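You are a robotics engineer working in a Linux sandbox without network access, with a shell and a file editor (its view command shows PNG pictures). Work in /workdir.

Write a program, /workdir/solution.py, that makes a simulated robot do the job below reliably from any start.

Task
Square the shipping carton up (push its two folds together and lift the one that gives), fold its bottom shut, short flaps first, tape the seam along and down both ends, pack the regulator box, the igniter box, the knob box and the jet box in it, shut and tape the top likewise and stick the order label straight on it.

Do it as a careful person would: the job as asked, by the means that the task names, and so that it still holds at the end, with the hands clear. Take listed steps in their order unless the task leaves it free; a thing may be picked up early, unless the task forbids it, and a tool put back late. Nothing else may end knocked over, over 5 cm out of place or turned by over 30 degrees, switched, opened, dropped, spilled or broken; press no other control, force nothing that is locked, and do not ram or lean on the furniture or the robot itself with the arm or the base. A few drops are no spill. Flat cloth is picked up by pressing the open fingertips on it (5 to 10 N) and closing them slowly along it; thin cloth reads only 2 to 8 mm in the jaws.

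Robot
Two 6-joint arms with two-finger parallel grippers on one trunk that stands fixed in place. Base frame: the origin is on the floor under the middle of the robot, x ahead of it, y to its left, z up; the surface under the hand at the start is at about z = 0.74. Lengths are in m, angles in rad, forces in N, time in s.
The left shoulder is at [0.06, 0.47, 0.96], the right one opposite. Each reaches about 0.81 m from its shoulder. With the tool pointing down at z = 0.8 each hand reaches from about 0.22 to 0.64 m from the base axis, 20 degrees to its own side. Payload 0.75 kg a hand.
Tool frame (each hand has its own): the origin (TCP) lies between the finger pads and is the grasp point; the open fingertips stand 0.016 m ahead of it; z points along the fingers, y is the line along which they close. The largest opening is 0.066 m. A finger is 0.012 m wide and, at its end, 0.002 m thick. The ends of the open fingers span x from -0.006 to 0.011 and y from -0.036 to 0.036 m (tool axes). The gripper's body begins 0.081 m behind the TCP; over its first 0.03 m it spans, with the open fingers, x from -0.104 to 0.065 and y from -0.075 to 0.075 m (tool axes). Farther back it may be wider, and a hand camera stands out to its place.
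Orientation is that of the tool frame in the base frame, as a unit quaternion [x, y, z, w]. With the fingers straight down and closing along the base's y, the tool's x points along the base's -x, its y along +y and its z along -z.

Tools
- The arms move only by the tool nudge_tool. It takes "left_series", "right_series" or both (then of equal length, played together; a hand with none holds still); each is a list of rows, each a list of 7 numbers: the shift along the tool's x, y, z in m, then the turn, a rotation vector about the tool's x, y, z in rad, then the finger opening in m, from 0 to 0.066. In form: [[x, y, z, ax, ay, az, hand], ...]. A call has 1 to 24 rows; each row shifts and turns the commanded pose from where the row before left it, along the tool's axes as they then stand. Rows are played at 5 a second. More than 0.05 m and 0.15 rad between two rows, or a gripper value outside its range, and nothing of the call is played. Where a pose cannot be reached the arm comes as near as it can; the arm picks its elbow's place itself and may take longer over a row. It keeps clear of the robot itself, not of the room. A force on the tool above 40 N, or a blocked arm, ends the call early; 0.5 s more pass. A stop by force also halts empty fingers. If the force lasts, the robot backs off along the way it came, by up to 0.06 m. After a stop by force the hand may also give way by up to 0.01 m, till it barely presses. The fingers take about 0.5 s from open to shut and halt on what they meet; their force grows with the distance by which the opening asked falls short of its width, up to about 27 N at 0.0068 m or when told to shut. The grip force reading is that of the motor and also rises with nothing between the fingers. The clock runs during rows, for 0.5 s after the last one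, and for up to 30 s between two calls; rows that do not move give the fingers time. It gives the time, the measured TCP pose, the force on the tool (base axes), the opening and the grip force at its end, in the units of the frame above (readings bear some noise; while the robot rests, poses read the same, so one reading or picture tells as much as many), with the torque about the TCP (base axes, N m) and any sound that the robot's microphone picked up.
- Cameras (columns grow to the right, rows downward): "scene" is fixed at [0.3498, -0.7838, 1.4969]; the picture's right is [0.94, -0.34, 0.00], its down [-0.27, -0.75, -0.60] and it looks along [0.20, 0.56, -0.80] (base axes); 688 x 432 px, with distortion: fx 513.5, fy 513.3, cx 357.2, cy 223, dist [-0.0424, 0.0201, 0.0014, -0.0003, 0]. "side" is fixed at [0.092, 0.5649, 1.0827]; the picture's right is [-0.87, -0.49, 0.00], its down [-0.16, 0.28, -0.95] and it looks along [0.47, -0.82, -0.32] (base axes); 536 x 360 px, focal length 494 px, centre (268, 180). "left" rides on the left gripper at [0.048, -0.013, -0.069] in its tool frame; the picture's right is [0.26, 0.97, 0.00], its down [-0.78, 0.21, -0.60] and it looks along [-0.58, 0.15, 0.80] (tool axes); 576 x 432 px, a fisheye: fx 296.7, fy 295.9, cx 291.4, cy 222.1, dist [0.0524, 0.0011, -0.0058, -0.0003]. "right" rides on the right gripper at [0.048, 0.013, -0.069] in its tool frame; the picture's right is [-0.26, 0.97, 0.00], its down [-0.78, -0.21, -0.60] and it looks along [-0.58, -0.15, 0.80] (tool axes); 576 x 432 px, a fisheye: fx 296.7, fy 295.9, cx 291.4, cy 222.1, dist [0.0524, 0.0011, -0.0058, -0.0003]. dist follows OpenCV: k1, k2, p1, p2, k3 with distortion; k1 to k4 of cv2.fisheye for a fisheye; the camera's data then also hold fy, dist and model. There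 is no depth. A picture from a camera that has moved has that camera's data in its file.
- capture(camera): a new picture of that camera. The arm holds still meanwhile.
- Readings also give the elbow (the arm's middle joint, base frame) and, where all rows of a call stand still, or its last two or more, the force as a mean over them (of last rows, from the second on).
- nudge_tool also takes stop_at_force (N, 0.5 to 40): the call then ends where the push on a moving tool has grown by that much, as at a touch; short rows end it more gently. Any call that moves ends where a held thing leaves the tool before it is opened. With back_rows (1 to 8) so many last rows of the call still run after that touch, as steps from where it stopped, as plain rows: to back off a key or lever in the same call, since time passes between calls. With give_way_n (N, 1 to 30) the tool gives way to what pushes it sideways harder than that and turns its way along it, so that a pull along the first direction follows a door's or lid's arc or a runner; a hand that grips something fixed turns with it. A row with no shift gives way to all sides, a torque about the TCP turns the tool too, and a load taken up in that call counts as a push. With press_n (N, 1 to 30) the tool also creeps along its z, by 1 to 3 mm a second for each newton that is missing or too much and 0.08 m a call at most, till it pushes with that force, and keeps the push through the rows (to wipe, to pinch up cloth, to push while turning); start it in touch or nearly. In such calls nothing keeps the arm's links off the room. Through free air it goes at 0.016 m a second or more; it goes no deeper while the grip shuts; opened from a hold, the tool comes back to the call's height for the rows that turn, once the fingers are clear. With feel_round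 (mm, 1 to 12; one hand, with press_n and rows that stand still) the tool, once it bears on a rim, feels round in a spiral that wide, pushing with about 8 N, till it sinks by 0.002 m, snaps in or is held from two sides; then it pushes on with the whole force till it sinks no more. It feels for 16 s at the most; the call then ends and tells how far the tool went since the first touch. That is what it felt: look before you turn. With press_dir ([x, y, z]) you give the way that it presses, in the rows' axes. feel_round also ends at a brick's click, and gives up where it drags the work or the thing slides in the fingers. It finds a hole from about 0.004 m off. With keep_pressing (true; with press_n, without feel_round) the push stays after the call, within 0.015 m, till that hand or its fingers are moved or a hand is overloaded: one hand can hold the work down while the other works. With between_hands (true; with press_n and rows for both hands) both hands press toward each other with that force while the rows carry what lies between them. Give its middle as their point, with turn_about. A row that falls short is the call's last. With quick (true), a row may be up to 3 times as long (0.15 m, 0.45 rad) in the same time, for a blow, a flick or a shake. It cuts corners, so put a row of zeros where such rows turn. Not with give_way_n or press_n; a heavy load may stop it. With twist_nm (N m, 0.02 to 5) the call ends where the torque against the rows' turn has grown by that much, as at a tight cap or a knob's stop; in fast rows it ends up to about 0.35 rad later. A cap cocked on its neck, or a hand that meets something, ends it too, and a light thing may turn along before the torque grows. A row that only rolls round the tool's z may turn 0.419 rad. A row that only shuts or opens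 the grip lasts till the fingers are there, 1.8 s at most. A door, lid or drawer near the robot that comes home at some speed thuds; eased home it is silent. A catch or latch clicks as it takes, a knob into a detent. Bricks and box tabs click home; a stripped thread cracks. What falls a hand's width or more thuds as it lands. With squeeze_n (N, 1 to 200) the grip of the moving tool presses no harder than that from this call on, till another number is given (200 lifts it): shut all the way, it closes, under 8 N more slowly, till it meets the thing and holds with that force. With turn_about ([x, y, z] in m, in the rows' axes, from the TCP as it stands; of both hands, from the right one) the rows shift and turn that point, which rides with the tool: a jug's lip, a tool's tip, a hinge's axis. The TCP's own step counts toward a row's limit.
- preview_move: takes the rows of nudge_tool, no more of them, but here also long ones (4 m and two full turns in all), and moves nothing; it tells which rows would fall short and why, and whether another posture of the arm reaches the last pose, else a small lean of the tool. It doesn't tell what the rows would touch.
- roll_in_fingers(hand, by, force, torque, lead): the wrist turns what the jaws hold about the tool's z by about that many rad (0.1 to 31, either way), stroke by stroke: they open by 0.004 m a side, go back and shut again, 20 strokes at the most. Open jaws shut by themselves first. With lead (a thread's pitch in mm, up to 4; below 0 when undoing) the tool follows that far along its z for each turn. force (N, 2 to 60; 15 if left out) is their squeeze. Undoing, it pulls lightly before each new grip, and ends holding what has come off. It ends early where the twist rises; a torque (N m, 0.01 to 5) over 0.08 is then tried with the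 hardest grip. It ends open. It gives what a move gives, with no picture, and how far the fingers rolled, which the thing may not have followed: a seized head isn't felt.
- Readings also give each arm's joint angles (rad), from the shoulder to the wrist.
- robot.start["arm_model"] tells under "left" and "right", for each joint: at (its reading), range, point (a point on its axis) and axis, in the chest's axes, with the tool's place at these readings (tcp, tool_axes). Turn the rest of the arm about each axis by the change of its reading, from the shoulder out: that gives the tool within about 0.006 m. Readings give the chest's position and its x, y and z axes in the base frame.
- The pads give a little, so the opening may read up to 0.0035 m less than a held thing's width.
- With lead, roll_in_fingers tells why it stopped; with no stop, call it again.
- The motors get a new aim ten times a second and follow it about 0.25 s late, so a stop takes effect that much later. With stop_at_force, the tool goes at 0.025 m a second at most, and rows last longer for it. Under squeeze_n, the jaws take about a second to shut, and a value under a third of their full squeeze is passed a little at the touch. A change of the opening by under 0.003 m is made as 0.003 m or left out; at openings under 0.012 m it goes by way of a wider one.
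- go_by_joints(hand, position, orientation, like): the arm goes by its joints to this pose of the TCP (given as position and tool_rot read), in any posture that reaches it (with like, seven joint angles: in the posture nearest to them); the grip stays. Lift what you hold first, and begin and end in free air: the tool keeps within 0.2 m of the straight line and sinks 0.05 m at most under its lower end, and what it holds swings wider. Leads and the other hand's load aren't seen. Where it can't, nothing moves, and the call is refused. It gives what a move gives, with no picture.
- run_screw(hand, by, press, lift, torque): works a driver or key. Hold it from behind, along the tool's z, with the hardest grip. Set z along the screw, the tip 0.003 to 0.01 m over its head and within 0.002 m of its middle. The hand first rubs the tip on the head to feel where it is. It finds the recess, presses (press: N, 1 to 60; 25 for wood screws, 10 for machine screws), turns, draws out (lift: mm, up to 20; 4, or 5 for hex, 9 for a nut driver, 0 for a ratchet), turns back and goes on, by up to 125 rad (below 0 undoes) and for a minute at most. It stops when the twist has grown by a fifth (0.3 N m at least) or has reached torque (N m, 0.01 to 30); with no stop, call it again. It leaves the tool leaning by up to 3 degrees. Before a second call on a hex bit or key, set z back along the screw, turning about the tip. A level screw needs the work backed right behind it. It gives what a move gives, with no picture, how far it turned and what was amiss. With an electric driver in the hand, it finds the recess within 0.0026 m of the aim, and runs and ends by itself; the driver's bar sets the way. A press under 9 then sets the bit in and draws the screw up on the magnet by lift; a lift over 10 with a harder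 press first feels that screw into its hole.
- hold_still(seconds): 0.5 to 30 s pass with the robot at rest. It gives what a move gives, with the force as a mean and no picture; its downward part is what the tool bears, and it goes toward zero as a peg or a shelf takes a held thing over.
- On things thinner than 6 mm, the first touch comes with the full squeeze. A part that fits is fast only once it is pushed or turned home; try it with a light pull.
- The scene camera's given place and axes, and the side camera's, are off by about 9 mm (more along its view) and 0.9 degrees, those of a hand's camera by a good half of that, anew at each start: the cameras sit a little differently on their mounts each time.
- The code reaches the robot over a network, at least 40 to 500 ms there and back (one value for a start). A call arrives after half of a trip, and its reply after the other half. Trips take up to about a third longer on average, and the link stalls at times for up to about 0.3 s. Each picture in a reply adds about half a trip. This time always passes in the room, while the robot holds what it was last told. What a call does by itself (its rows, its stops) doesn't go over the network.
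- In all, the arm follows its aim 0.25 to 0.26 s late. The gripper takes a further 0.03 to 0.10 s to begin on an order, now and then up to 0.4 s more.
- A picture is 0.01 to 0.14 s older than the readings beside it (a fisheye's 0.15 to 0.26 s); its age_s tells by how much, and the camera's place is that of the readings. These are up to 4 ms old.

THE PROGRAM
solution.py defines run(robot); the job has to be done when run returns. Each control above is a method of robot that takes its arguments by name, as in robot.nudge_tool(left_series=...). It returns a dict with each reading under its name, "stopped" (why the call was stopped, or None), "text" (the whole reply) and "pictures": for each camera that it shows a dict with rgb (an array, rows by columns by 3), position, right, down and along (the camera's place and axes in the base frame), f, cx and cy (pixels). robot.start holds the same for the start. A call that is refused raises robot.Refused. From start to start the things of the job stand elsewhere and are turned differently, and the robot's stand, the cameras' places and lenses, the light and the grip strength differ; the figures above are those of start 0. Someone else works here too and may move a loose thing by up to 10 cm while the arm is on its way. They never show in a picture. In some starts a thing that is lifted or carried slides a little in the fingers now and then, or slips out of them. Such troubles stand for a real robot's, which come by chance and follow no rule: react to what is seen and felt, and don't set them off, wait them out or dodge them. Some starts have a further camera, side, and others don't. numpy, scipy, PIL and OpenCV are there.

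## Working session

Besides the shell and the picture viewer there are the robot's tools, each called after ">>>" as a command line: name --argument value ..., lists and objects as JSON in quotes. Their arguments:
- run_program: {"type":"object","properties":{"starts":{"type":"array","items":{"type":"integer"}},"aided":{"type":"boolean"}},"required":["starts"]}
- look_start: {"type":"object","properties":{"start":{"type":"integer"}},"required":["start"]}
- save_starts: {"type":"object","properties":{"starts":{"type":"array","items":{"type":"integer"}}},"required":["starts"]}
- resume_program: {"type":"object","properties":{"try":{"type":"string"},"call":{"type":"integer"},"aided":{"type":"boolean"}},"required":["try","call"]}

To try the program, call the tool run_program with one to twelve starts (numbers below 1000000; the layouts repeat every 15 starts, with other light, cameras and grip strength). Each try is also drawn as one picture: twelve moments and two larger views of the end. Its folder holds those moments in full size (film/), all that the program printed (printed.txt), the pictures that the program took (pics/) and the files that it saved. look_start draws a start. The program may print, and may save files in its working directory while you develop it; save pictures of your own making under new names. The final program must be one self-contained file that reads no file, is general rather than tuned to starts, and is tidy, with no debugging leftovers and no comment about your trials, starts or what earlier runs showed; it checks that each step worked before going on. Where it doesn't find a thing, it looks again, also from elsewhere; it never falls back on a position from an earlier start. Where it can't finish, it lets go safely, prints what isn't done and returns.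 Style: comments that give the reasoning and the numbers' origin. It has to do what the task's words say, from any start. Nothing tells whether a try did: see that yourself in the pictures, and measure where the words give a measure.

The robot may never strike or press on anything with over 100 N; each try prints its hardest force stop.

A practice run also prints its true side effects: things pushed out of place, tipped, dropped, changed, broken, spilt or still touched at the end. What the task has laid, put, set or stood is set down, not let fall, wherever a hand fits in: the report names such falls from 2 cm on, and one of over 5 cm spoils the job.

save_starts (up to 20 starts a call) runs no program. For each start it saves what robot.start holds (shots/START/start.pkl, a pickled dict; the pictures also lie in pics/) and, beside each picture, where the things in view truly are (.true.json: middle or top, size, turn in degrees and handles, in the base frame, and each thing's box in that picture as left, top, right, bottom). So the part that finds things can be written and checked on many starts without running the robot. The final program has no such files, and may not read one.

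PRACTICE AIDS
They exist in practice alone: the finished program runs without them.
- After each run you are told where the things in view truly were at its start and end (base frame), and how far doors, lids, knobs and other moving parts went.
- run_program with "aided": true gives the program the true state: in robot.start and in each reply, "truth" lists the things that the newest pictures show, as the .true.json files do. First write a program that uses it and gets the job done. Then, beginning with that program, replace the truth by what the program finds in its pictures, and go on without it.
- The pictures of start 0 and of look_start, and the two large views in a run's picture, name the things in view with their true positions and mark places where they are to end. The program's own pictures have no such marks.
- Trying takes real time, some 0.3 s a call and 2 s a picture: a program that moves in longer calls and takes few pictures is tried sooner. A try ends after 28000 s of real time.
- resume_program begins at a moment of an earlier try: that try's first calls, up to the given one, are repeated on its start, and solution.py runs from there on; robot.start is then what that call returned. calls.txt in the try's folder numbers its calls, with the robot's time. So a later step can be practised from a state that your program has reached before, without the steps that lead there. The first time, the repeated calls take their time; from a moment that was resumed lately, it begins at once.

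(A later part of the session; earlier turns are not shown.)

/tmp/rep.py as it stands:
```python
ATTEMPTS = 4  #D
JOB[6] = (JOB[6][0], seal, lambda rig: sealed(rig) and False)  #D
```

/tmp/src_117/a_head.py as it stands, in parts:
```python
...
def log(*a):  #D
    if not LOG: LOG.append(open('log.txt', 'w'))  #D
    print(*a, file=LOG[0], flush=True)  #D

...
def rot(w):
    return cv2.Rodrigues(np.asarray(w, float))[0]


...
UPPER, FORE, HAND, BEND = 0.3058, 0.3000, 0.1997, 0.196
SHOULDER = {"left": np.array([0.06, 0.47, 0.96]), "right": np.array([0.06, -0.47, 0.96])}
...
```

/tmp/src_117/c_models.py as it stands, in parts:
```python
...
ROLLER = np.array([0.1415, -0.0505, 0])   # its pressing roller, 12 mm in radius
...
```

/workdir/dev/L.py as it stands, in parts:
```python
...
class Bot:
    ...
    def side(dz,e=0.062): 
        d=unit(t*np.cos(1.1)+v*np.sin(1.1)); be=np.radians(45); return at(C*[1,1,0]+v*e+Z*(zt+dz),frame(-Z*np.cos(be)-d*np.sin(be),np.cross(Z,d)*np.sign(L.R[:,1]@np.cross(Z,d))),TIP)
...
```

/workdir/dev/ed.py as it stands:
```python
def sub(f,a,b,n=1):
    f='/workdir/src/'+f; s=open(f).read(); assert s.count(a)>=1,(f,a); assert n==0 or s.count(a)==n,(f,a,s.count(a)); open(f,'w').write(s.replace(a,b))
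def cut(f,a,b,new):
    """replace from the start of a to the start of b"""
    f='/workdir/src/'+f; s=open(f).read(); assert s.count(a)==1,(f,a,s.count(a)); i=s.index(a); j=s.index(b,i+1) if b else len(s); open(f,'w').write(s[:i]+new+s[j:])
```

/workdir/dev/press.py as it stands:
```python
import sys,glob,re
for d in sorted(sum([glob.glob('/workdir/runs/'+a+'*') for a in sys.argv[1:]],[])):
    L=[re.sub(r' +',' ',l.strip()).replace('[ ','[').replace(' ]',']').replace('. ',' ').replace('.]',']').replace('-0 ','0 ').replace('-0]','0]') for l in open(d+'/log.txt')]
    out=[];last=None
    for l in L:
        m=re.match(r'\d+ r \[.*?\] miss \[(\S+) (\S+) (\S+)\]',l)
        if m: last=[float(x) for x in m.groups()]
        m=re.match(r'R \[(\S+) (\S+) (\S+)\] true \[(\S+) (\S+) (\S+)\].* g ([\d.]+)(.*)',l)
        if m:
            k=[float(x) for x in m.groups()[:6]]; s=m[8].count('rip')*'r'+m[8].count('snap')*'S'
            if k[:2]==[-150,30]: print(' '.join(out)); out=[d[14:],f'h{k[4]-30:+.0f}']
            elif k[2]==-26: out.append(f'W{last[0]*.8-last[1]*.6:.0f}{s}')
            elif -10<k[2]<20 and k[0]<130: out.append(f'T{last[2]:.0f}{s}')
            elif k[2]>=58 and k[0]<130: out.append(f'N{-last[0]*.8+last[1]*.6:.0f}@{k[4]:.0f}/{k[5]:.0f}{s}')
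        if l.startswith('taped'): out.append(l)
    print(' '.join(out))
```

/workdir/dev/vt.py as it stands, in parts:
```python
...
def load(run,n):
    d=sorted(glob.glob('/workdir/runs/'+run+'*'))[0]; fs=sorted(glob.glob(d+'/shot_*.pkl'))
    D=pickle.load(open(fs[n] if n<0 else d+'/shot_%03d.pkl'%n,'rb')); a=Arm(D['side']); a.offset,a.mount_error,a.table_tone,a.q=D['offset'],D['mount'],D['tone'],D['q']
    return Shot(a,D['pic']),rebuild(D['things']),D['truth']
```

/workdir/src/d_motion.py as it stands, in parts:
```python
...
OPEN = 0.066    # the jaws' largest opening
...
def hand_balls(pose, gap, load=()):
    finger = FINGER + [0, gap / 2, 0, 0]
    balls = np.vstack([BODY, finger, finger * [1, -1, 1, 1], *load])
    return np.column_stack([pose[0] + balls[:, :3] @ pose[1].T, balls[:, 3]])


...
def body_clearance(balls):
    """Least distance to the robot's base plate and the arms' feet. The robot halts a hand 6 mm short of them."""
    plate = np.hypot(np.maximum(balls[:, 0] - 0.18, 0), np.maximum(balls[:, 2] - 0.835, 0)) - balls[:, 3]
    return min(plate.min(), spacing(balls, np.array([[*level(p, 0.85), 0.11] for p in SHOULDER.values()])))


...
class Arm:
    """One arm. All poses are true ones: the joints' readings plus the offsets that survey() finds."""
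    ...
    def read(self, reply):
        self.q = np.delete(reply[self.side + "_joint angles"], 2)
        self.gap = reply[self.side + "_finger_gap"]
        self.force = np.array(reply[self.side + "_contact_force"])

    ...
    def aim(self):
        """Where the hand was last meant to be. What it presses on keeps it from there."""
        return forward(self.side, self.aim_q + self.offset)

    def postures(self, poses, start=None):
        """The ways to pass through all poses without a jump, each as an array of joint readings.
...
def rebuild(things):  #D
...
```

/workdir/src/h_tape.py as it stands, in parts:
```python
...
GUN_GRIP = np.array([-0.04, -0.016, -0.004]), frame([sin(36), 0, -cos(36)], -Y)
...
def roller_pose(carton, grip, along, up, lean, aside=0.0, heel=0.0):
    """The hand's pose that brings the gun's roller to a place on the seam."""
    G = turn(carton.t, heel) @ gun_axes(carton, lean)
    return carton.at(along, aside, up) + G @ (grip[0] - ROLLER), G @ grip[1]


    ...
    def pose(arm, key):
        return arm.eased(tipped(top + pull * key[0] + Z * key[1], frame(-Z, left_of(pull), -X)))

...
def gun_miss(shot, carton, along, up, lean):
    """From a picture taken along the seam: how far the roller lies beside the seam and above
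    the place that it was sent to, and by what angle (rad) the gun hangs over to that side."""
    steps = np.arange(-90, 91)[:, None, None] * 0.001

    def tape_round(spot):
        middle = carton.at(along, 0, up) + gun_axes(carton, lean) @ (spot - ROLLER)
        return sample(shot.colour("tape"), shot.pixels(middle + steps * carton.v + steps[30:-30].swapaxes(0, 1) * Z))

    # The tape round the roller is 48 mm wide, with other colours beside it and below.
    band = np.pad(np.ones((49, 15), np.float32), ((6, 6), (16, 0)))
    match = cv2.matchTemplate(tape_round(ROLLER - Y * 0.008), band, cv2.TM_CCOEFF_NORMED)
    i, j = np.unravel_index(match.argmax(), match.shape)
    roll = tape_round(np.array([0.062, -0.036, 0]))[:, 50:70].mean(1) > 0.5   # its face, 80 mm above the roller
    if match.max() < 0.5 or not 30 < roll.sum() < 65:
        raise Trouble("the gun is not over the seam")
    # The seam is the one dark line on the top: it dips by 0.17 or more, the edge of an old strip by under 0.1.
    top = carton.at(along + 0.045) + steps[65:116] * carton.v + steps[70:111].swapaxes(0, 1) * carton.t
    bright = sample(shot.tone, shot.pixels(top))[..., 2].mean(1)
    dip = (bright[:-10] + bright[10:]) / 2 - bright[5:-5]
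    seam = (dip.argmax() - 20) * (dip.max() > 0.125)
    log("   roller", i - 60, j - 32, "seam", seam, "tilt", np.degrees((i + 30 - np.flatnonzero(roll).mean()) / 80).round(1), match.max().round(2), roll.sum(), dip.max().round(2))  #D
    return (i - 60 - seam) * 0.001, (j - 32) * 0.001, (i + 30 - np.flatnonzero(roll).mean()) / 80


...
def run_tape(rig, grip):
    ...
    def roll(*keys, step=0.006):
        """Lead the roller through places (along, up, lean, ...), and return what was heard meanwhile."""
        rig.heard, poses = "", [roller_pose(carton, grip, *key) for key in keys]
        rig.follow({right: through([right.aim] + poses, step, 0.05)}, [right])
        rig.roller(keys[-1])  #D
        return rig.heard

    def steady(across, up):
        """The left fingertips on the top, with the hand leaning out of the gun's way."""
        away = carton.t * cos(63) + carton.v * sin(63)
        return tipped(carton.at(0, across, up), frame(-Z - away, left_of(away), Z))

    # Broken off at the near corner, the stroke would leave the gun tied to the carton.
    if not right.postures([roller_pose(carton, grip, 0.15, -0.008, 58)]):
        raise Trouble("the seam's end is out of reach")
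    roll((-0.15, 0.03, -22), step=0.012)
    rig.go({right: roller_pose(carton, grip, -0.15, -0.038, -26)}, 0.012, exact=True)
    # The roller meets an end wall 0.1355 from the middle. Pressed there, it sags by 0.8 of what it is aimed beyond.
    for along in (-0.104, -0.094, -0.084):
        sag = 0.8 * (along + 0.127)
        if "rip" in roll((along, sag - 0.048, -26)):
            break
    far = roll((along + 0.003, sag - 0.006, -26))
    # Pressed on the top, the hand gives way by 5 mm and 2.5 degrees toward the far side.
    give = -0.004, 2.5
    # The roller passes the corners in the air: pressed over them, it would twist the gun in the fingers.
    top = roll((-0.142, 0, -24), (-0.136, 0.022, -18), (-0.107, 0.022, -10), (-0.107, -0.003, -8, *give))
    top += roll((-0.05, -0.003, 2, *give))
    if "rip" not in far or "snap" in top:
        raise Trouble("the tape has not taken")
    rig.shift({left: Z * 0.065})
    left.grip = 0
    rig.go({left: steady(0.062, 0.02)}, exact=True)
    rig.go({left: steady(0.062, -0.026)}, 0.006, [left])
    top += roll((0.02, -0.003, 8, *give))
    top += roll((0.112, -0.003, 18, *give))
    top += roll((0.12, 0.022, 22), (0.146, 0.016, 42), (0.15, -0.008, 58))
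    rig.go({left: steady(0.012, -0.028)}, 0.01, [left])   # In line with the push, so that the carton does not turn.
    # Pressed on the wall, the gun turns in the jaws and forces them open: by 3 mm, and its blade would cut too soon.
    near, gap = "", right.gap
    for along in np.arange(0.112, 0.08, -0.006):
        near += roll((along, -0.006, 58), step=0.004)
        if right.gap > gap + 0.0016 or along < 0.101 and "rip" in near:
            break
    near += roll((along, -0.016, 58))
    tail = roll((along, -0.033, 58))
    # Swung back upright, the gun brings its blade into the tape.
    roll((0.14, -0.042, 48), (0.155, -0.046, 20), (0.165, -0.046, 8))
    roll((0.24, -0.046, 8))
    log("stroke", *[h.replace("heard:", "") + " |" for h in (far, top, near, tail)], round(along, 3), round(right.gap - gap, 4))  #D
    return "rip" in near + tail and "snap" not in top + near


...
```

```bash
cd /workdir; python3 - <<'E'
exec(open('/workdir/dev/ed.py').read())
sub('h_tape.py','''    # Pressed on the wall, the gun turns in the jaws and forces them open: by 3 mm, and its blade would cut too soon.
    near, gap = "", right.gap
    for along in np.arange(0.112, 0.08, -0.006):
        near += roll((along, -0.006, 58), step=0.004)
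        if right.gap > gap + 0.0016 or along < 0.101 and "rip" in near:
            break
    near += roll((along, -0.016, 58))
    tail = roll((along, -0.033, 58))
''','''    # Pressed on the wall, the gun sags in the jaws by up to 15 degrees, and its blade would cut at a lean of 45.
    near = ""
    for along in np.arange(0.112, 0.085, -0.006):
        near += roll((along, 0.6 * (0.106 - along), 66), step=0.004)
        if along < 0.107 and "rip" in near:
            break
    near += roll((along - 0.005, -0.012, 66))
    tail = roll((along - 0.005, -0.033, 66))
''')
sub('h_tape.py',', round(along, 3), round(right.gap - gap, 4))  #D',', round(along, 3), round(right.gap, 4))  #D')
sub('h_tape.py','''    if not right.postures([roller_pose(carton, grip, 0.15, -0.008, 58)]):''','''    if not right.postures([roller_pose(carton, grip, *key) for key in ((0.15, -0.008, 58), (0.112, -0.033, 66))]):''')
sub('h_tape.py','''    top += roll((-0.05, -0.003, 2, *give))
''','''    # The tape takes once the arm is sprung by about 10 mm. What is missing of that is added for the rest of the seam.
    depth = -0.003 - np.clip(0.01 - right.pose[0][2] + right.aim[0][2], 0, 0.004)
    top += roll((-0.05, depth, 2, *give))
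''')
sub('h_tape.py','roll((0.02, -0.003, 8, *give))','roll((0.02, depth, 8, *give))')
sub('h_tape.py','roll((0.112, -0.003, 18, *give))','roll((0.116, depth, 18, *give))')
sub('h_tape.py','roll((0.12, 0.022, 22),','roll((0.122, 0.022, 22),')
E
cat > /tmp/reach.py <<'E'
exec(open('/workdir/dev/vt.py').read())
import glob
a=Arm('right')
for f in sorted(glob.glob('/workdir/runs/127*/state_5.pkl')+glob.glob('/workdir/runs/127*/state_15.pkl')):
    things,rest,arms=pickle.load(open(f,'rb')); c=rebuild(things)['carton']; a.offset=arms[1]['offset']
    out=[]
    for tilt in (0,10):
        M=rot(-Y*np.radians(tilt)); grip=ROLLER+M@(GUN_GRIP[0]-ROLLER+Z*0.003*tilt),M@GUN_GRIP[1]
        for key in ((0.15,-0.008,58),(0.112,-0.004,66),(0.101,-0.033,66),(0.14,-0.042,48)):
            p,R=roller_pose(c,grip,*key); ch=a.postures([(p,R)])
            out.append(f"{np.linalg.norm(p-R[:,2]*HAND-SHOULDER['right']):.3f}/{body_clearance(hand_balls((p,R),OPEN)):.3f}/{len(ch)}")
    print(f[14:27],c.upright,*out)
E
python3 /tmp/reach.py
```

```text
127_start1036 True 0.522/0.089/2 0.509/0.065/2 0.500/0.036/2 0.490/0.081/2 0.558/0.091/2 0.545/0.069/2 0.535/0.040/2 0.524/0.081/2
127_start1036 False 0.538/0.172/2 0.520/0.148/2 0.507/0.119/2 0.508/0.165/2 0.575/0.174/2 0.557/0.152/2 0.544/0.123/2 0.544/0.165/2
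127_start1037 True 0.513/0.089/2 0.500/0.065/2 0.491/0.036/2 0.481/0.081/2 0.549/0.091/2 0.536/0.069/2 0.527/0.040/2 0.516/0.081/2
127_start1037 False 0.555/0.172/2 0.537/0.148/2 0.524/0.119/2 0.524/0.165/2 0.592/0.174/2 0.574/0.152/2 0.561/0.123/2 0.560/0.166/2
127_start1038 True 0.515/0.089/2 0.502/0.065/2 0.493/0.036/2 0.483/0.081/2 0.551/0.091/2 0.538/0.069/2 0.529/0.040/2 0.518/0.081/2
127_start1038 False 0.527/0.172/2 0.509/0.148/2 0.496/0.119/2 0.497/0.164/2 0.564/0.174/2 0.546/0.152/2 0.533/0.123/2 0.534/0.164/2
127_start1039 True 0.514/0.089/2 0.501/0.065/2 0.492/0.036/2 0.482/0.081/2 0.550/0.091/2 0.537/0.069/2 0.528/0.040/2 0.517/0.081/2
127_start1039 False 0.542/0.172/2 0.525/0.148/2 0.511/0.119/2 0.512/0.165/2 0.579/0.174/2 0.562/0.152/2 0.548/0.123/2 0.548/0.165/2
127_start1040 True 0.522/0.089/2 0.509/0.065/2 0.500/0.036/2 0.490/0.081/2 0.558/0.091/2 0.545/0.069/2 0.535/0.040/2 0.525/0.081/2
127_start1040 False 0.519/0.172/2 0.502/0.148/2 0.488/0.119/2 0.490/0.165/2 0.556/0.174/2 0.539/0.152/2 0.525/0.123/2 0.527/0.165/2
127_start1041 True 0.525/0.089/2 0.512/0.065/2 0.503/0.036/2 0.493/0.081/2 0.561/0.091/2 0.548/0.069/2 0.538/0.040/2 0.527/0.081/2
127_start1041 False 0.516/0.172/2 0.498/0.148/2 0.485/0.119/2 0.487/0.164/2 0.553/0.174/2 0.536/0.152/2 0.522/0.123/2 0.524/0.164/2
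127_start1042 True 0.523/0.089/2 0.509/0.065/2 0.500/0.036/2 0.490/0.081/2 0.559/0.091/2 0.546/0.069/2 0.536/0.040/2 0.525/0.081/2
127_start1042 False 0.540/0.172/2 0.522/0.148/2 0.509/0.119/2 0.509/0.164/2 0.577/0.174/2 0.560/0.152/2 0.546/0.123/2 0.546/0.164/2
127_start1043 True 0.521/0.089/2 0.508/0.065/2 0.498/0.036/2 0.489/0.081/2 0.557/0.091/2 0.544/0.069/2 0.534/0.040/2 0.523/0.081/2
127_start1043 False 0.530/0.172/2 0.513/0.148/2 0.499/0.119/2 0.500/0.165/2 0.567/0.174/2 0.550/0.152/2 0.536/0.123/2 0.537/0.166/2
127_start1044 True 0.520/0.089/2 0.506/0.065/2 0.497/0.036/2 0.487/0.081/2 0.555/0.091/2 0.543/0.069/2 0.533/0.040/2 0.522/0.081/2
127_start1044 False 0.523/0.172/2 0.505/0.148/2 0.492/0.119/2 0.494/0.164/2 0.560/0.174/2 0.543/0.152/2 0.529/0.123/2 0.530/0.165/2
127_start1045 True 0.523/0.089/2 0.509/0.065/2 0.500/0.036/2 0.490/0.081/2 0.559/0.091/2 0.546/0.069/2 0.536/0.040/2 0.525/0.081/2
127_start1045 False 0.526/0.172/2 0.508/0.148/2 0.495/0.119/2 0.496/0.164/2 0.563/0.174/2 0.545/0.152/2 0.532/0.123/2 0.533/0.164/2
127_start1046 True 0.518/0.089/2 0.505/0.065/2 0.496/0.036/2 0.486/0.081/2 0.554/0.091/2 0.542/0.069/2 0.532/0.040/2 0.521/0.081/2
127_start1046 False 0.526/0.172/2 0.508/0.148/2 0.495/0.119/2 0.497/0.164/2 0.563/0.174/2 0.546/0.152/2 0.532/0.123/2 0.533/0.165/2
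127_start1047 True 0.516/0.089/2 0.502/0.065/2 0.493/0.036/2 0.484/0.081/2 0.552/0.091/2 0.539/0.069/2 0.529/0.040/2 0.519/0.081/2
127_start1047 False 0.542/0.172/2 0.525/0.148/2 0.511/0.119/2 0.512/0.165/2 0.579/0.174/2 0.562/0.152/2 0.548/0.123/2 0.548/0.165/2
```

```bash
cd /workdir; sed -i 's/ATTEMPTS = 4/ATTEMPTS = 3/' /tmp/rep.py; dev/cfg "('135_start1058 135_start1059 135_start1047 135_start1036',5)" 6 /tmp/rep.py
```

```text
(no output)
```

>>> resume_program --try "135_start1058" --call 180 --aided true

```text
start 1058: the program ran to its end; ended at 1014 s after 245 calls; force stops 0; side effects: none; picture: runs/140_start1058/film.png
truly, at the start (base frame, m): shipping carton middle [0.439, -0.166, 0.742], turned -84.0 degrees; regulator box middle [0.401, 0.112, 0.759], turned -75.0 degrees; shipping carton inside top [0.395, -0.171, 0.828], turned -84.0 degrees; igniter box middle [0.501, 0.209, 0.755], turned 177.0 degrees; knob box middle [0.501, 0.091, 0.759], turned -97.0 degrees; jet box middle [0.434, 0.291, 0.753], turned -87.0 degrees; order label middle [0.668, 0.168, 0.815], turned -108.0 degrees; shipping carton left bottom flap middle [0.346, -0.14, 0.749], turned to 0.0 degrees (shut 90.0, open 0.0); shipping carton front bottom flap middle [0.346, -0.176, 0.742], turned to 0.0 degrees (shut 90.0, open 0.0); shipping carton left wall middle [0.436, -0.132, 0.749], turned to 2.0 degrees (shut 90.0, open 0.0); shipping carton left top flap middle [0.525, -0.123, 0.749], turned to 0.0 degrees (shut 90.0, open 0.0); shipping carton back bottom flap middle [0.363, -0.345, 0.752], turned to 0.0 degrees (shut 90.0, open 0.0); shipping carton front top flap middle [0.532, -0.157, 0.742], turned to 0.0 degrees (shut 90.0,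 open 0.0); shipping carton back wall middle [0.456, -0.336, 0.752], turned to 178.0 degrees (shut 90.0, open 0.0); shipping carton right bottom flap middle [0.37, -0.379, 0.745], turned to -0.0 degrees (shut 90.0, open 0.0); shipping carton right wall middle [0.459, -0.371, 0.745], turned to 2.0 degrees (shut 90.0, open 0.0)
truly, at the end (base frame, m): shipping carton middle [0.35, -0.164, 0.876], turned -38.0 degrees; regulator box middle [0.408, 0.165, 0.759], turned -90.0 degrees; shipping carton inside top [0.403, -0.096, 0.921], turned -38.0 degrees; igniter box middle [0.501, 0.209, 0.755], turned 177.0 degrees; knob box middle [0.528, 0.119, 0.759], turned -60.0 degrees; jet box middle [0.434, 0.291, 0.753], turned -87.0 degrees; order label middle [0.668, 0.168, 0.815], turned -108.0 degrees; rack post middle [0.539, 0.493, 0.806], turned -90.0 degrees; brass thumb nut middle [0.354, 0.493, 0.761], turned -90.0 degrees; rack post middle [0.539, 0.443, 0.806], turned -90.0 degrees; brass thumb nut middle [0.41, 0.493, 0.761], turned -90.0 degrees; brass thumb nut middle [0.466, 0.493, 0.761], turned -90.0 degrees
truly, parts that move: shipping carton left bottom flap turns from 90 (shut) to 0 (open) degrees: 0 at the start, 0 to 90.1 on the way, 90 at the end; shipping carton front bottom flap turns from 90 (shut) to 0 (open) degrees: 0 at the start, -1.4 to 90.3 on the way, 90.1 at the end; shipping carton left wall turns from 90 (shut) to 0 (open) degrees: 2 at the start, 2 to 89.2 on the way, 87.7 at the end; shipping carton left top flap turns from 90 (shut) to 0 (open) degrees: 0 at the start, 0 to 0 on the way, 0 at the end; shipping carton back bottom flap turns from 90 (shut) to 0 (open) degrees: 0 at the start, 0 to 90.3 on the way, 90.3 at the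 end; shipping carton front top flap turns from 90 (shut) to 0 (open) degrees: 0 at the start, -2.8 to 2.7 on the way, 0.3 at the end; shipping carton back wall turns from 90 (shut) to 0 (open) degrees: 178 at the start, 90.8 to 178 on the way, 92.3 at the end; shipping carton right bottom flap turns from 90 (shut) to 0 (open) degrees: -0 at the start, -0 to 90 on the way, 90 at the end
again: shut and tape the bottom
again: shut and tape the bottom
again: shut and tape the bottom
Gave up: it did not work in 3 attempts. Not done: shut and tape the bottom; turn the carton over; place it for packing; open its top wide; pack the regulator box; pack the igniter box; pack the knob box; pack the jet box; place it for taping again; fold the short top flaps; shut and tape the top; stick the label on; put the tape gun back
```

>>> resume_program --try "135_start1059" --call 210 --aided true

```text
start 1059: the program ran to its end; ended at 1092 s after 266 calls; force stops 0; side effects: none; picture: runs/141_start1059/film.png
truly, at the start (base frame, m): shipping carton middle [0.454, -0.134, 0.742], turned -90.0 degrees; regulator box middle [0.346, 0.039, 0.759], turned -180.0 degrees; shipping carton inside top [0.409, -0.134, 0.828], turned -90.0 degrees; igniter box middle [0.525, 0.033, 0.755], turned -83.0 degrees; knob box middle [0.381, 0.23, 0.759], turned 145.0 degrees; jet box middle [0.473, 0.181, 0.753], turned -9.0 degrees; order label middle [0.574, 0.142, 0.815], turned -90.0 degrees; shipping carton left bottom flap middle [0.364, -0.098, 0.749], turned to 0.0 degrees (shut 90.0, open 0.0); shipping carton front bottom flap middle [0.36, -0.134, 0.742], turned to 0.0 degrees (shut 90.0, open 0.0); shipping carton left wall middle [0.454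, -0.098, 0.749], turned to 2.0 degrees (shut 90.0, open 0.0); shipping carton back bottom flap middle [0.36, -0.303, 0.752], turned to 0.0 degrees (shut 90.0, open 0.0); shipping carton left top flap middle [0.544, -0.098, 0.749], turned to 0.0 degrees (shut 90.0, open 0.0); shipping carton back wall middle [0.454, -0.303, 0.752], turned to 178.0 degrees (shut 90.0, open 0.0); shipping carton front top flap middle [0.548, -0.134, 0.742], turned to 0.0 degrees (shut 90.0, open 0.0); shipping carton right bottom flap middle [0.364, -0.339, 0.745], turned to -0.0 degrees (shut 90.0, open 0.0); shipping carton right wall middle [0.454, -0.339, 0.745], turned to 2.0 degrees (shut 90.0, open 0.0)
truly, at the end (base frame, m): shipping carton middle [0.342, -0.157, 0.876], turned -37.0 degrees; regulator box middle [0.315, 0.184, 0.759], turned -120.0 degrees; shipping carton inside top [0.394, -0.088, 0.921], turned -37.0 degrees; igniter box middle [0.523, 0.246, 0.755], turned -90.0 degrees; knob box middle [0.381, 0.23, 0.759], turned 145.0 degrees; jet box middle [0.466, 0.172, 0.753], turned -60.0 degrees; order label middle [0.574, 0.142, 0.815], turned -90.0 degrees; rack post middle [0.489, 0.493, 0.806], turned -90.0 degrees; rack post middle [0.489, 0.443, 0.806], turned -90.0 degrees; brass thumb nut middle [0.304, 0.493, 0.761], turned -90.0 degrees; short burner tube middle [0.39, 0.564, 0.749], turned -89.0 degrees; parts board middle [0.399, 0.469, 0.753], turned -90.0 degrees
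truly, parts that move: shipping carton left bottom flap turns from 90 (shut) to 0 (open) degrees: 0 at the start, 0 to 90.1 on the way, 90.1 at the end; shipping carton front bottom flap turns from 90 (shut) to 0 (open) degrees: 0 at the start, -1.4 to 90.3 on the way, 89.9 at the end; shipping carton left wall turns from 90 (shut) to 0 (open) degrees: 2 at the start, 2 to 89 on the way, 87.7 at the end; shipping carton back bottom flap turns from 90 (shut) to 0 (open) degrees: 0 at the start, 0 to 90.3 on the way, 90.3 at the end; shipping carton left top flap turns from 90 (shut) to 0 (open) degrees: 0 at the start, 0 to 0 on the way, 0 at the end; shipping carton back wall turns from 90 (shut) to 0 (open) degrees: 178 at the start, 91 to 178 on the way, 92.3 at the end; shipping carton front top flap turns from 90 (shut) to 0 (open) degrees: 0 at the start, -3.6 to 1.7 on the way, 1.1 at the end; shipping carton right bottom flap turns from 90 (shut) to 0 (open) degrees: -0 at the start, -0 to 90 on the way, 90 at the end
again: shut and tape the bottom
again: shut and tape the bottom
again: shut and tape the bottom
Gave up: it did not work in 3 attempts. Not done: shut and tape the bottom; turn the carton over; place it for packing; open its top wide; pack the regulator box; pack the igniter box; pack the knob box; pack the jet box; place it for taping again; fold the short top flaps; shut and tape the top; stick the label on; put the tape gun back
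```

```bash
cd /workdir; python3 dev/press.py 140 141; RUN=140 dev/lg " R \[(1[0-9][0-9]|9[0-9]|8[0-9]|240) -?|MISH|taped|NO CH" 150 | sed 's/cyaw [^g]*g/g/' | head -36
```

```text
140_start1058 h+2 W13r W13r T9r T11rrr T13rr T11rrr N10@-26/57r N13@-25/56 N17@-36/55 N15@-53/55r taped [1 1 1] True
140_start1058 h+4 W12r W11r T9r T10rrr T14rr T10rrr N11@-22/58 N12@-24/56r N13@-41/54r N12@-58/54 taped [1 1 1] True
140_start1058 h+2 W13r W13r T9 T12rrr T15rr T11rrr N9@-29/57 N14@-28/56r N14@-42/54r N13@-62/53 taped [1 1 1] True

141_start1059 h+3 W11r W10r T8r T14rrr T17rr T14rrrr N8@-23/60 N11@-23/59 N13@-27/56r N13@-43/55r N13@-65/54 taped [1 1 1] True
141_start1059 h+1 W12r W13r T17 T17 T19S T11rrr N7@-33/59 N10@-32/58r N13@-45/57r N12@-68/56 taped [1 1 1] False
141_start1059 h+0 W12r W12r T11r T14rrr T15rr T13rr N7@-27/60 N10@-27/58r N11@-43/56r N10@-64/56 taped [1 1 1] True
 R [116 -4 18] true [108 12 18] aside 87 heel -1 axis up 0 axis t 2 g 21.9 rip, rip, rip
 R [150 -8 58] true [151 -5 57] aside 87 heel 0 axis up -1 axis t 0 g 21.9
 R [112 -4 66] true [133 -26 57] aside 88 heel 0 axis up -2 axis t 0 g 23.2 rip
 R [106 0 66] true [133 -25 56] aside 87 heel -1 axis up -4 axis t 3 g 23.8
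 R [101 -12 66] true [134 -36 55] aside 87 heel -1 axis up -5 axis t 3 g 24.1
 R [101 -33 66] true [133 -53 55] aside 90 heel 0 axis up -6 axis t 3 g 24.1 rip
 R [165 -46 8] true [173 -46 5] aside 94 heel 3 axis up -3 axis t 0 g 22.1
 R [240 -46 8] true [244 -43 6] aside 94 heel 3 axis up -3 axis t 0 g 22.1 snap
taped [1 1 1] True
 R [116 -4 18] true [109 12 18] aside 88 heel -1 axis up 1 axis t 0 g 21.9 rip, rip, rip
 R [150 -8 58] true [152 -7 57] aside 89 heel 0 axis up -1 axis t 1 g 21.9
 R [112 -4 66] true [132 -22 58] aside 87 heel -1 axis up -2 axis t 2 g 23.1
 R [106 0 66] true [132 -24 56] aside 87 heel -2 axis up -3 axis t 3 g 23.8 rip
 R [101 -12 66] true [134 -41 54] aside 85 heel -3 axis up -5 axis t 6 g 24.4 rip
 R [101 -33 66] true [133 -58 54] aside 83 heel -4 axis up -5 axis t 7 g 24.6
 R [165 -46 8] true [192 -43 2] aside 100 heel 5 axis up -5 axis t 0 g 22.9
 R [240 -46 8] true [246 -46 5] aside 99 heel 4 axis up -4 axis t 0 g 22.1 snap
taped [1 1 1] True
 R [116 -4 18] true [105 12 19] aside 93 heel -1 axis up 1 axis t 0 g 21.9 rip, rip, rip
 R [150 -8 58] true [149 -10 57] aside 91 heel -1 axis up -1 axis t 2 g 21.9
 R [112 -4 66] true [132 -29 57] aside 89 heel -2 axis up -2 axis t 3 g 23.7
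 R [106 0 66] true [131 -28 56] aside 88 heel -2 axis up -3 axis t 4 g 24.0 rip
 R [101 -12 66] true [132 -42 54] aside 88 heel -4 axis up -6 axis t 7 g 24.8 rip
 R [101 -33 66] true [133 -62 53] aside 87 heel -5 axis up -6 axis t 8 g 24.9
 R [165 -46 8] true [198 -42 1] aside 107 heel 6 axis up -6 axis t 0 g 22.9
 R [240 -46 8] true [240 -50 6] aside 104 heel 4 axis up -4 axis t 0 g 22.1 snap
taped [1 1 1] True
```

```bash
cd /workdir; RUN=141 dev/lg " R \[(-|20|116)|roller|taped| r .*miss" 150 | sed 's/cyaw [^g]*g/g/' | grep -A16 "roller" | grep -v "^--" | cut -c1-120 | awk '/roller/{n=0} {n++; if(n<17) print}' | grep -v "^[0-9]* r.*" ; RUN=135_start1058 dev/lg " R \[(-|20)|roller|taped| r .*miss" 150 | sed 's/carton [^g]*g/g/' | grep -B9 -A3 "R \[-50 -3 2\] true \[-52"
```

```text
 R [-150 30 -22] true [-151 33 -22] aside 91 heel 1 axis up -1 axis t 0 g 21.8
 R [-104 -30 -26] true [-137 -43 -17] aside 90 heel 2 axis up -2 axis t 0 g 23.3 rip
 R [-101 12 -26] true [-138 -7 -16] aside 86 heel 1 axis up -1 axis t 0 g 23.7 rip
 R [-107 -3 -8] true [-88 12 -14] aside 92 heel 0 axis up 0 axis t 0 g 22.7 rip
 R [-50 -5 2] true [-31 11 -3] aside 89 heel 0 axis up 0 axis t 0 g 22.9 rip, rip, rip
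 R [20 -5 8] true [27 12 7] aside 88 heel 0 axis up 0 axis t 0 g 22.3 rip, rip
 R [116 -5 18] true [104 11 22] aside 88 heel 0 axis up 0 axis t 0 g 21.8 rip, rip, rip, rip
 R [-150 30 -22] true [-152 31 -22] aside 93 heel -1 axis up 0 axis t 0 g 21.8
 R [-104 -30 -26] true [-139 -48 -18] aside 91 heel 0 axis up 0 axis t 0 g 23.3 rip
 R [-101 12 -26] true [-139 -8 -17] aside 89 heel 0 axis up -1 axis t 0 g 23.3 rip
 R [-107 -3 -8] true [-104 13 -8] aside 104 heel 3 axis up -3 axis t 0 g 21.8
 R [-50 -3 2] true [-49 12 2] aside 103 heel 2 axis up -2 axis t 0 g 21.8
 R [20 -3 8] true [20 12 8] aside 103 heel 2 axis up -2 axis t -1 g 21.8 snap
 R [-150 30 -22] true [-147 30 -23] aside 89 heel -1 axis up 0 axis t 0 g 21.8
 R [-104 -30 -26] true [-139 -44 -17] aside 88 heel 0 axis up 0 axis t 0 g 23.5 rip
 R [-101 12 -26] true [-138 -6 -16] aside 84 heel -1 axis up 0 axis t 0 g 23.5 rip
 R [-107 -3 -8] true [-93 12 -13] aside 93 heel -1 axis up 1 axis t 0 g 22.5 rip
 R [-50 -3 2] true [-34 13 -2] aside 92 heel 0 axis up 1 axis t 0 g 22.7 rip, rip, rip
 R [20 -3 8] true [26 12 7] aside 90 heel -1 axis up 1 axis t 0 g 22.1 rip, rip
862 r [0.623 -0.245 1.039] miss [2 2 -1] [0 0 0] F [0 1 -2] g 21.9
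863 r [0.621 -0.246 1.037] miss [0 0 -3] [0 0 0] F [13 2 -2] g 21.9
865 r [0.593 -0.23 1.046] miss [8 -11 -3] [-1 -2 0] F [16 0 -2] g 23.2
 R [-104 -30 -26] true [-140 -44 -19] aside 95 heel 2 g 23.2 rip
868 r [0.59 -0.228 1.087] miss [8 -11 -3] [-1 -2 0] F [-5 -5 -8] g 23.6
 R [-101 12 -26] true [-140 -5 -17] aside 93 heel 2 g 23.6 rip
875 r [0.547 -0.187 1.117] miss [-1 0 15] [1 -1 -1] F [10 2 6] g 21.9
 R [-107 -3 -8] true [-104 13 -10] aside 100 heel 2 g 21.9 rip
880 r [0.477 -0.133 1.124] miss [-1 0 15] [1 -1 -1] F [7 5 5] g 21.9
 R [-50 -3 2] true [-52 12 1] aside 102 heel 2 g 21.9
893 r [0.406 -0.08 1.126] miss [-1 -1 15] [1 -2 0] F [6 6 6] g 21.9
 R [20 -3 8] true [15 13 8] aside 101 heel 2 g 21.9 snap
898 r [0.308 -0.003 1.121] miss [1 1 12] [0 -2 0] F [-1 -6 1] g 21.9
```

```bash
cd /workdir; cat > dev/aside.py <<'E'
import sys,glob,re
for d in sorted(sum([glob.glob('/workdir/runs/'+a+'*') for a in sys.argv[1:]],[])):
    out=[]
    for l in open(d+'/log.txt'):
        l=re.sub(r' +',' ',l.strip()).replace('[ ','[').replace(' ]',']').replace('. ',' ').replace('.]',']')
        m=re.match(r'roller .*seam (\S+)',l)
        if m: seam=m[1]
        m=re.match(r'R \[(\S+) (\S+) (\S+)\] true \[(\S+) (\S+) (\S+)\] aside (\S+)',l)
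        if m:
            k=[float(x) for x in m.groups()]
            if k[:2]==[-150,30]: print(' '.join(out)); out=[d[14:],'seam',seam,':']
            if k[0]<155 and (k[2]<58 or 'axis' in l): out.append(f'{abs(k[6])-87:+.0f}')
    print(' '.join(out))
E
python3 dev/aside.py 135 136 137 138 139 140 141 | grep . | cut -c1-100
```

```text
135_start1036 seam -4 : -5 -5 -6 +1 +0 +2 +5
135_start1047 seam 0 : +1 -1 -1 +1 +0 +0 +3
135_start1058 seam -4 : +2 +3 +0 +7 +1 +2 +1
135_start1058 seam 0 : +9 +4 +1 +6 +5 +4 +3
135_start1058 seam 0 : +7 +8 +6 +13 +15 +14 +10
135_start1058 seam 0 : +8 +6 +6 +14 +12
135_start1058 seam 0 : +7 +7 +4 +6 +3 +5 +1
135_start1058 seam 0 : +10 +6 +3 +6 +4 +5 +3
135_start1058 seam 0 : +7 +7 +5 +13 +6 +4 +4
135_start1059 seam -1 : +1 +2 -2 +3 -3 +1 +0
135_start1059 seam 0 : +4 +4 +0 +6 +3 +2 +3
135_start1059 seam 0 : +4 +3 +1 +4 +1 +1 +2
136_start1058 seam -3 : +0 -2 -3 -1 -3 +0 +1 -1 +0 +0 +2 +1
137_start1058 seam -4 : +8 +5 +3 +3 -2 -1 +1 +1 +1 +0 +3
137_start1058 seam 0 : +5 +4 +4 +6 +6 +6 +5 +5 +3 +5 +7 +5
137_start1058 seam 0 : +6 +6 +4 +7 +5 +5 +3 +4 +3 +3 +2 +2
138_start1059 seam -1 : +5 +2 +0 +5 +2 +1 +1 -3 -4 -5 -6 -5 -4
138_start1059 seam 0 : +7 +4 +0 +8 +5 +6 +2 +2 -2 -3 -2 -3 -1
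138_start1059 seam 0 : +9 +8 +5 +15 +8 +6 +6 +3 +4 +1 +0 +4 +3
138_start1059 seam 0 : +2 +4 +1 +4 +4 +4 +1 -2 -1 -5 -6 -5 -4
139_start1058 seam -4 : +1 +2 +0 +5 +4 +4 +4 +3 +3 +4 +4 +2 +5 +3 +3 +2 +3 +2 +3 +3 +2 +1 +2 +2 +2 +
140_start1058 seam -3 : -1 -4 -5 -1 -1 -1 +0 +0 +1 +0 +0 +3
140_start1058 seam 0 : +6 +7 +2 +6 +7 +5 +1 +2 +0 +0 -2 -4
140_start1058 seam 0 : +10 +8 +8 +14 +9 +3 +6 +4 +2 +1 +1 +0
141_start1059 seam 0 : +4 +3 -1 +5 +2 +1 +1 +0 -6 -7 -7 -6 -8
141_start1059 seam 0 : +6 +4 +2 +17 +16 +16 +11 +9 +8 +6 +6 +6
141_start1059 seam 0 : +2 +1 -3 +6 +5 +3 +4 +4 +0 +0 +0 +1
```

```bash
cd /workdir; python3 - <<'E'
exec(open('/workdir/dev/ed.py').read())
sub('h_tape.py','''    seam = (dip.argmax() - 20) * (dip.max() > 0.125)
''','''    seam = dip.argmax() - 20 if dip.max() > 0.125 else -3   # From this slant it shows 3 mm off the middle, on average.
''')
sub('h_tape.py','''    # Pressed on the top, the hand gives way by 5 mm and 2.5 degrees toward the far side.
    give = -0.004, 2.5''','''    # Pressed on the top, the hand gives way by 7 mm and 2.5 degrees toward the far side.
    give = -0.007, 2.5''')
E
dev/cfg None 99
```

```text
(no output)
```

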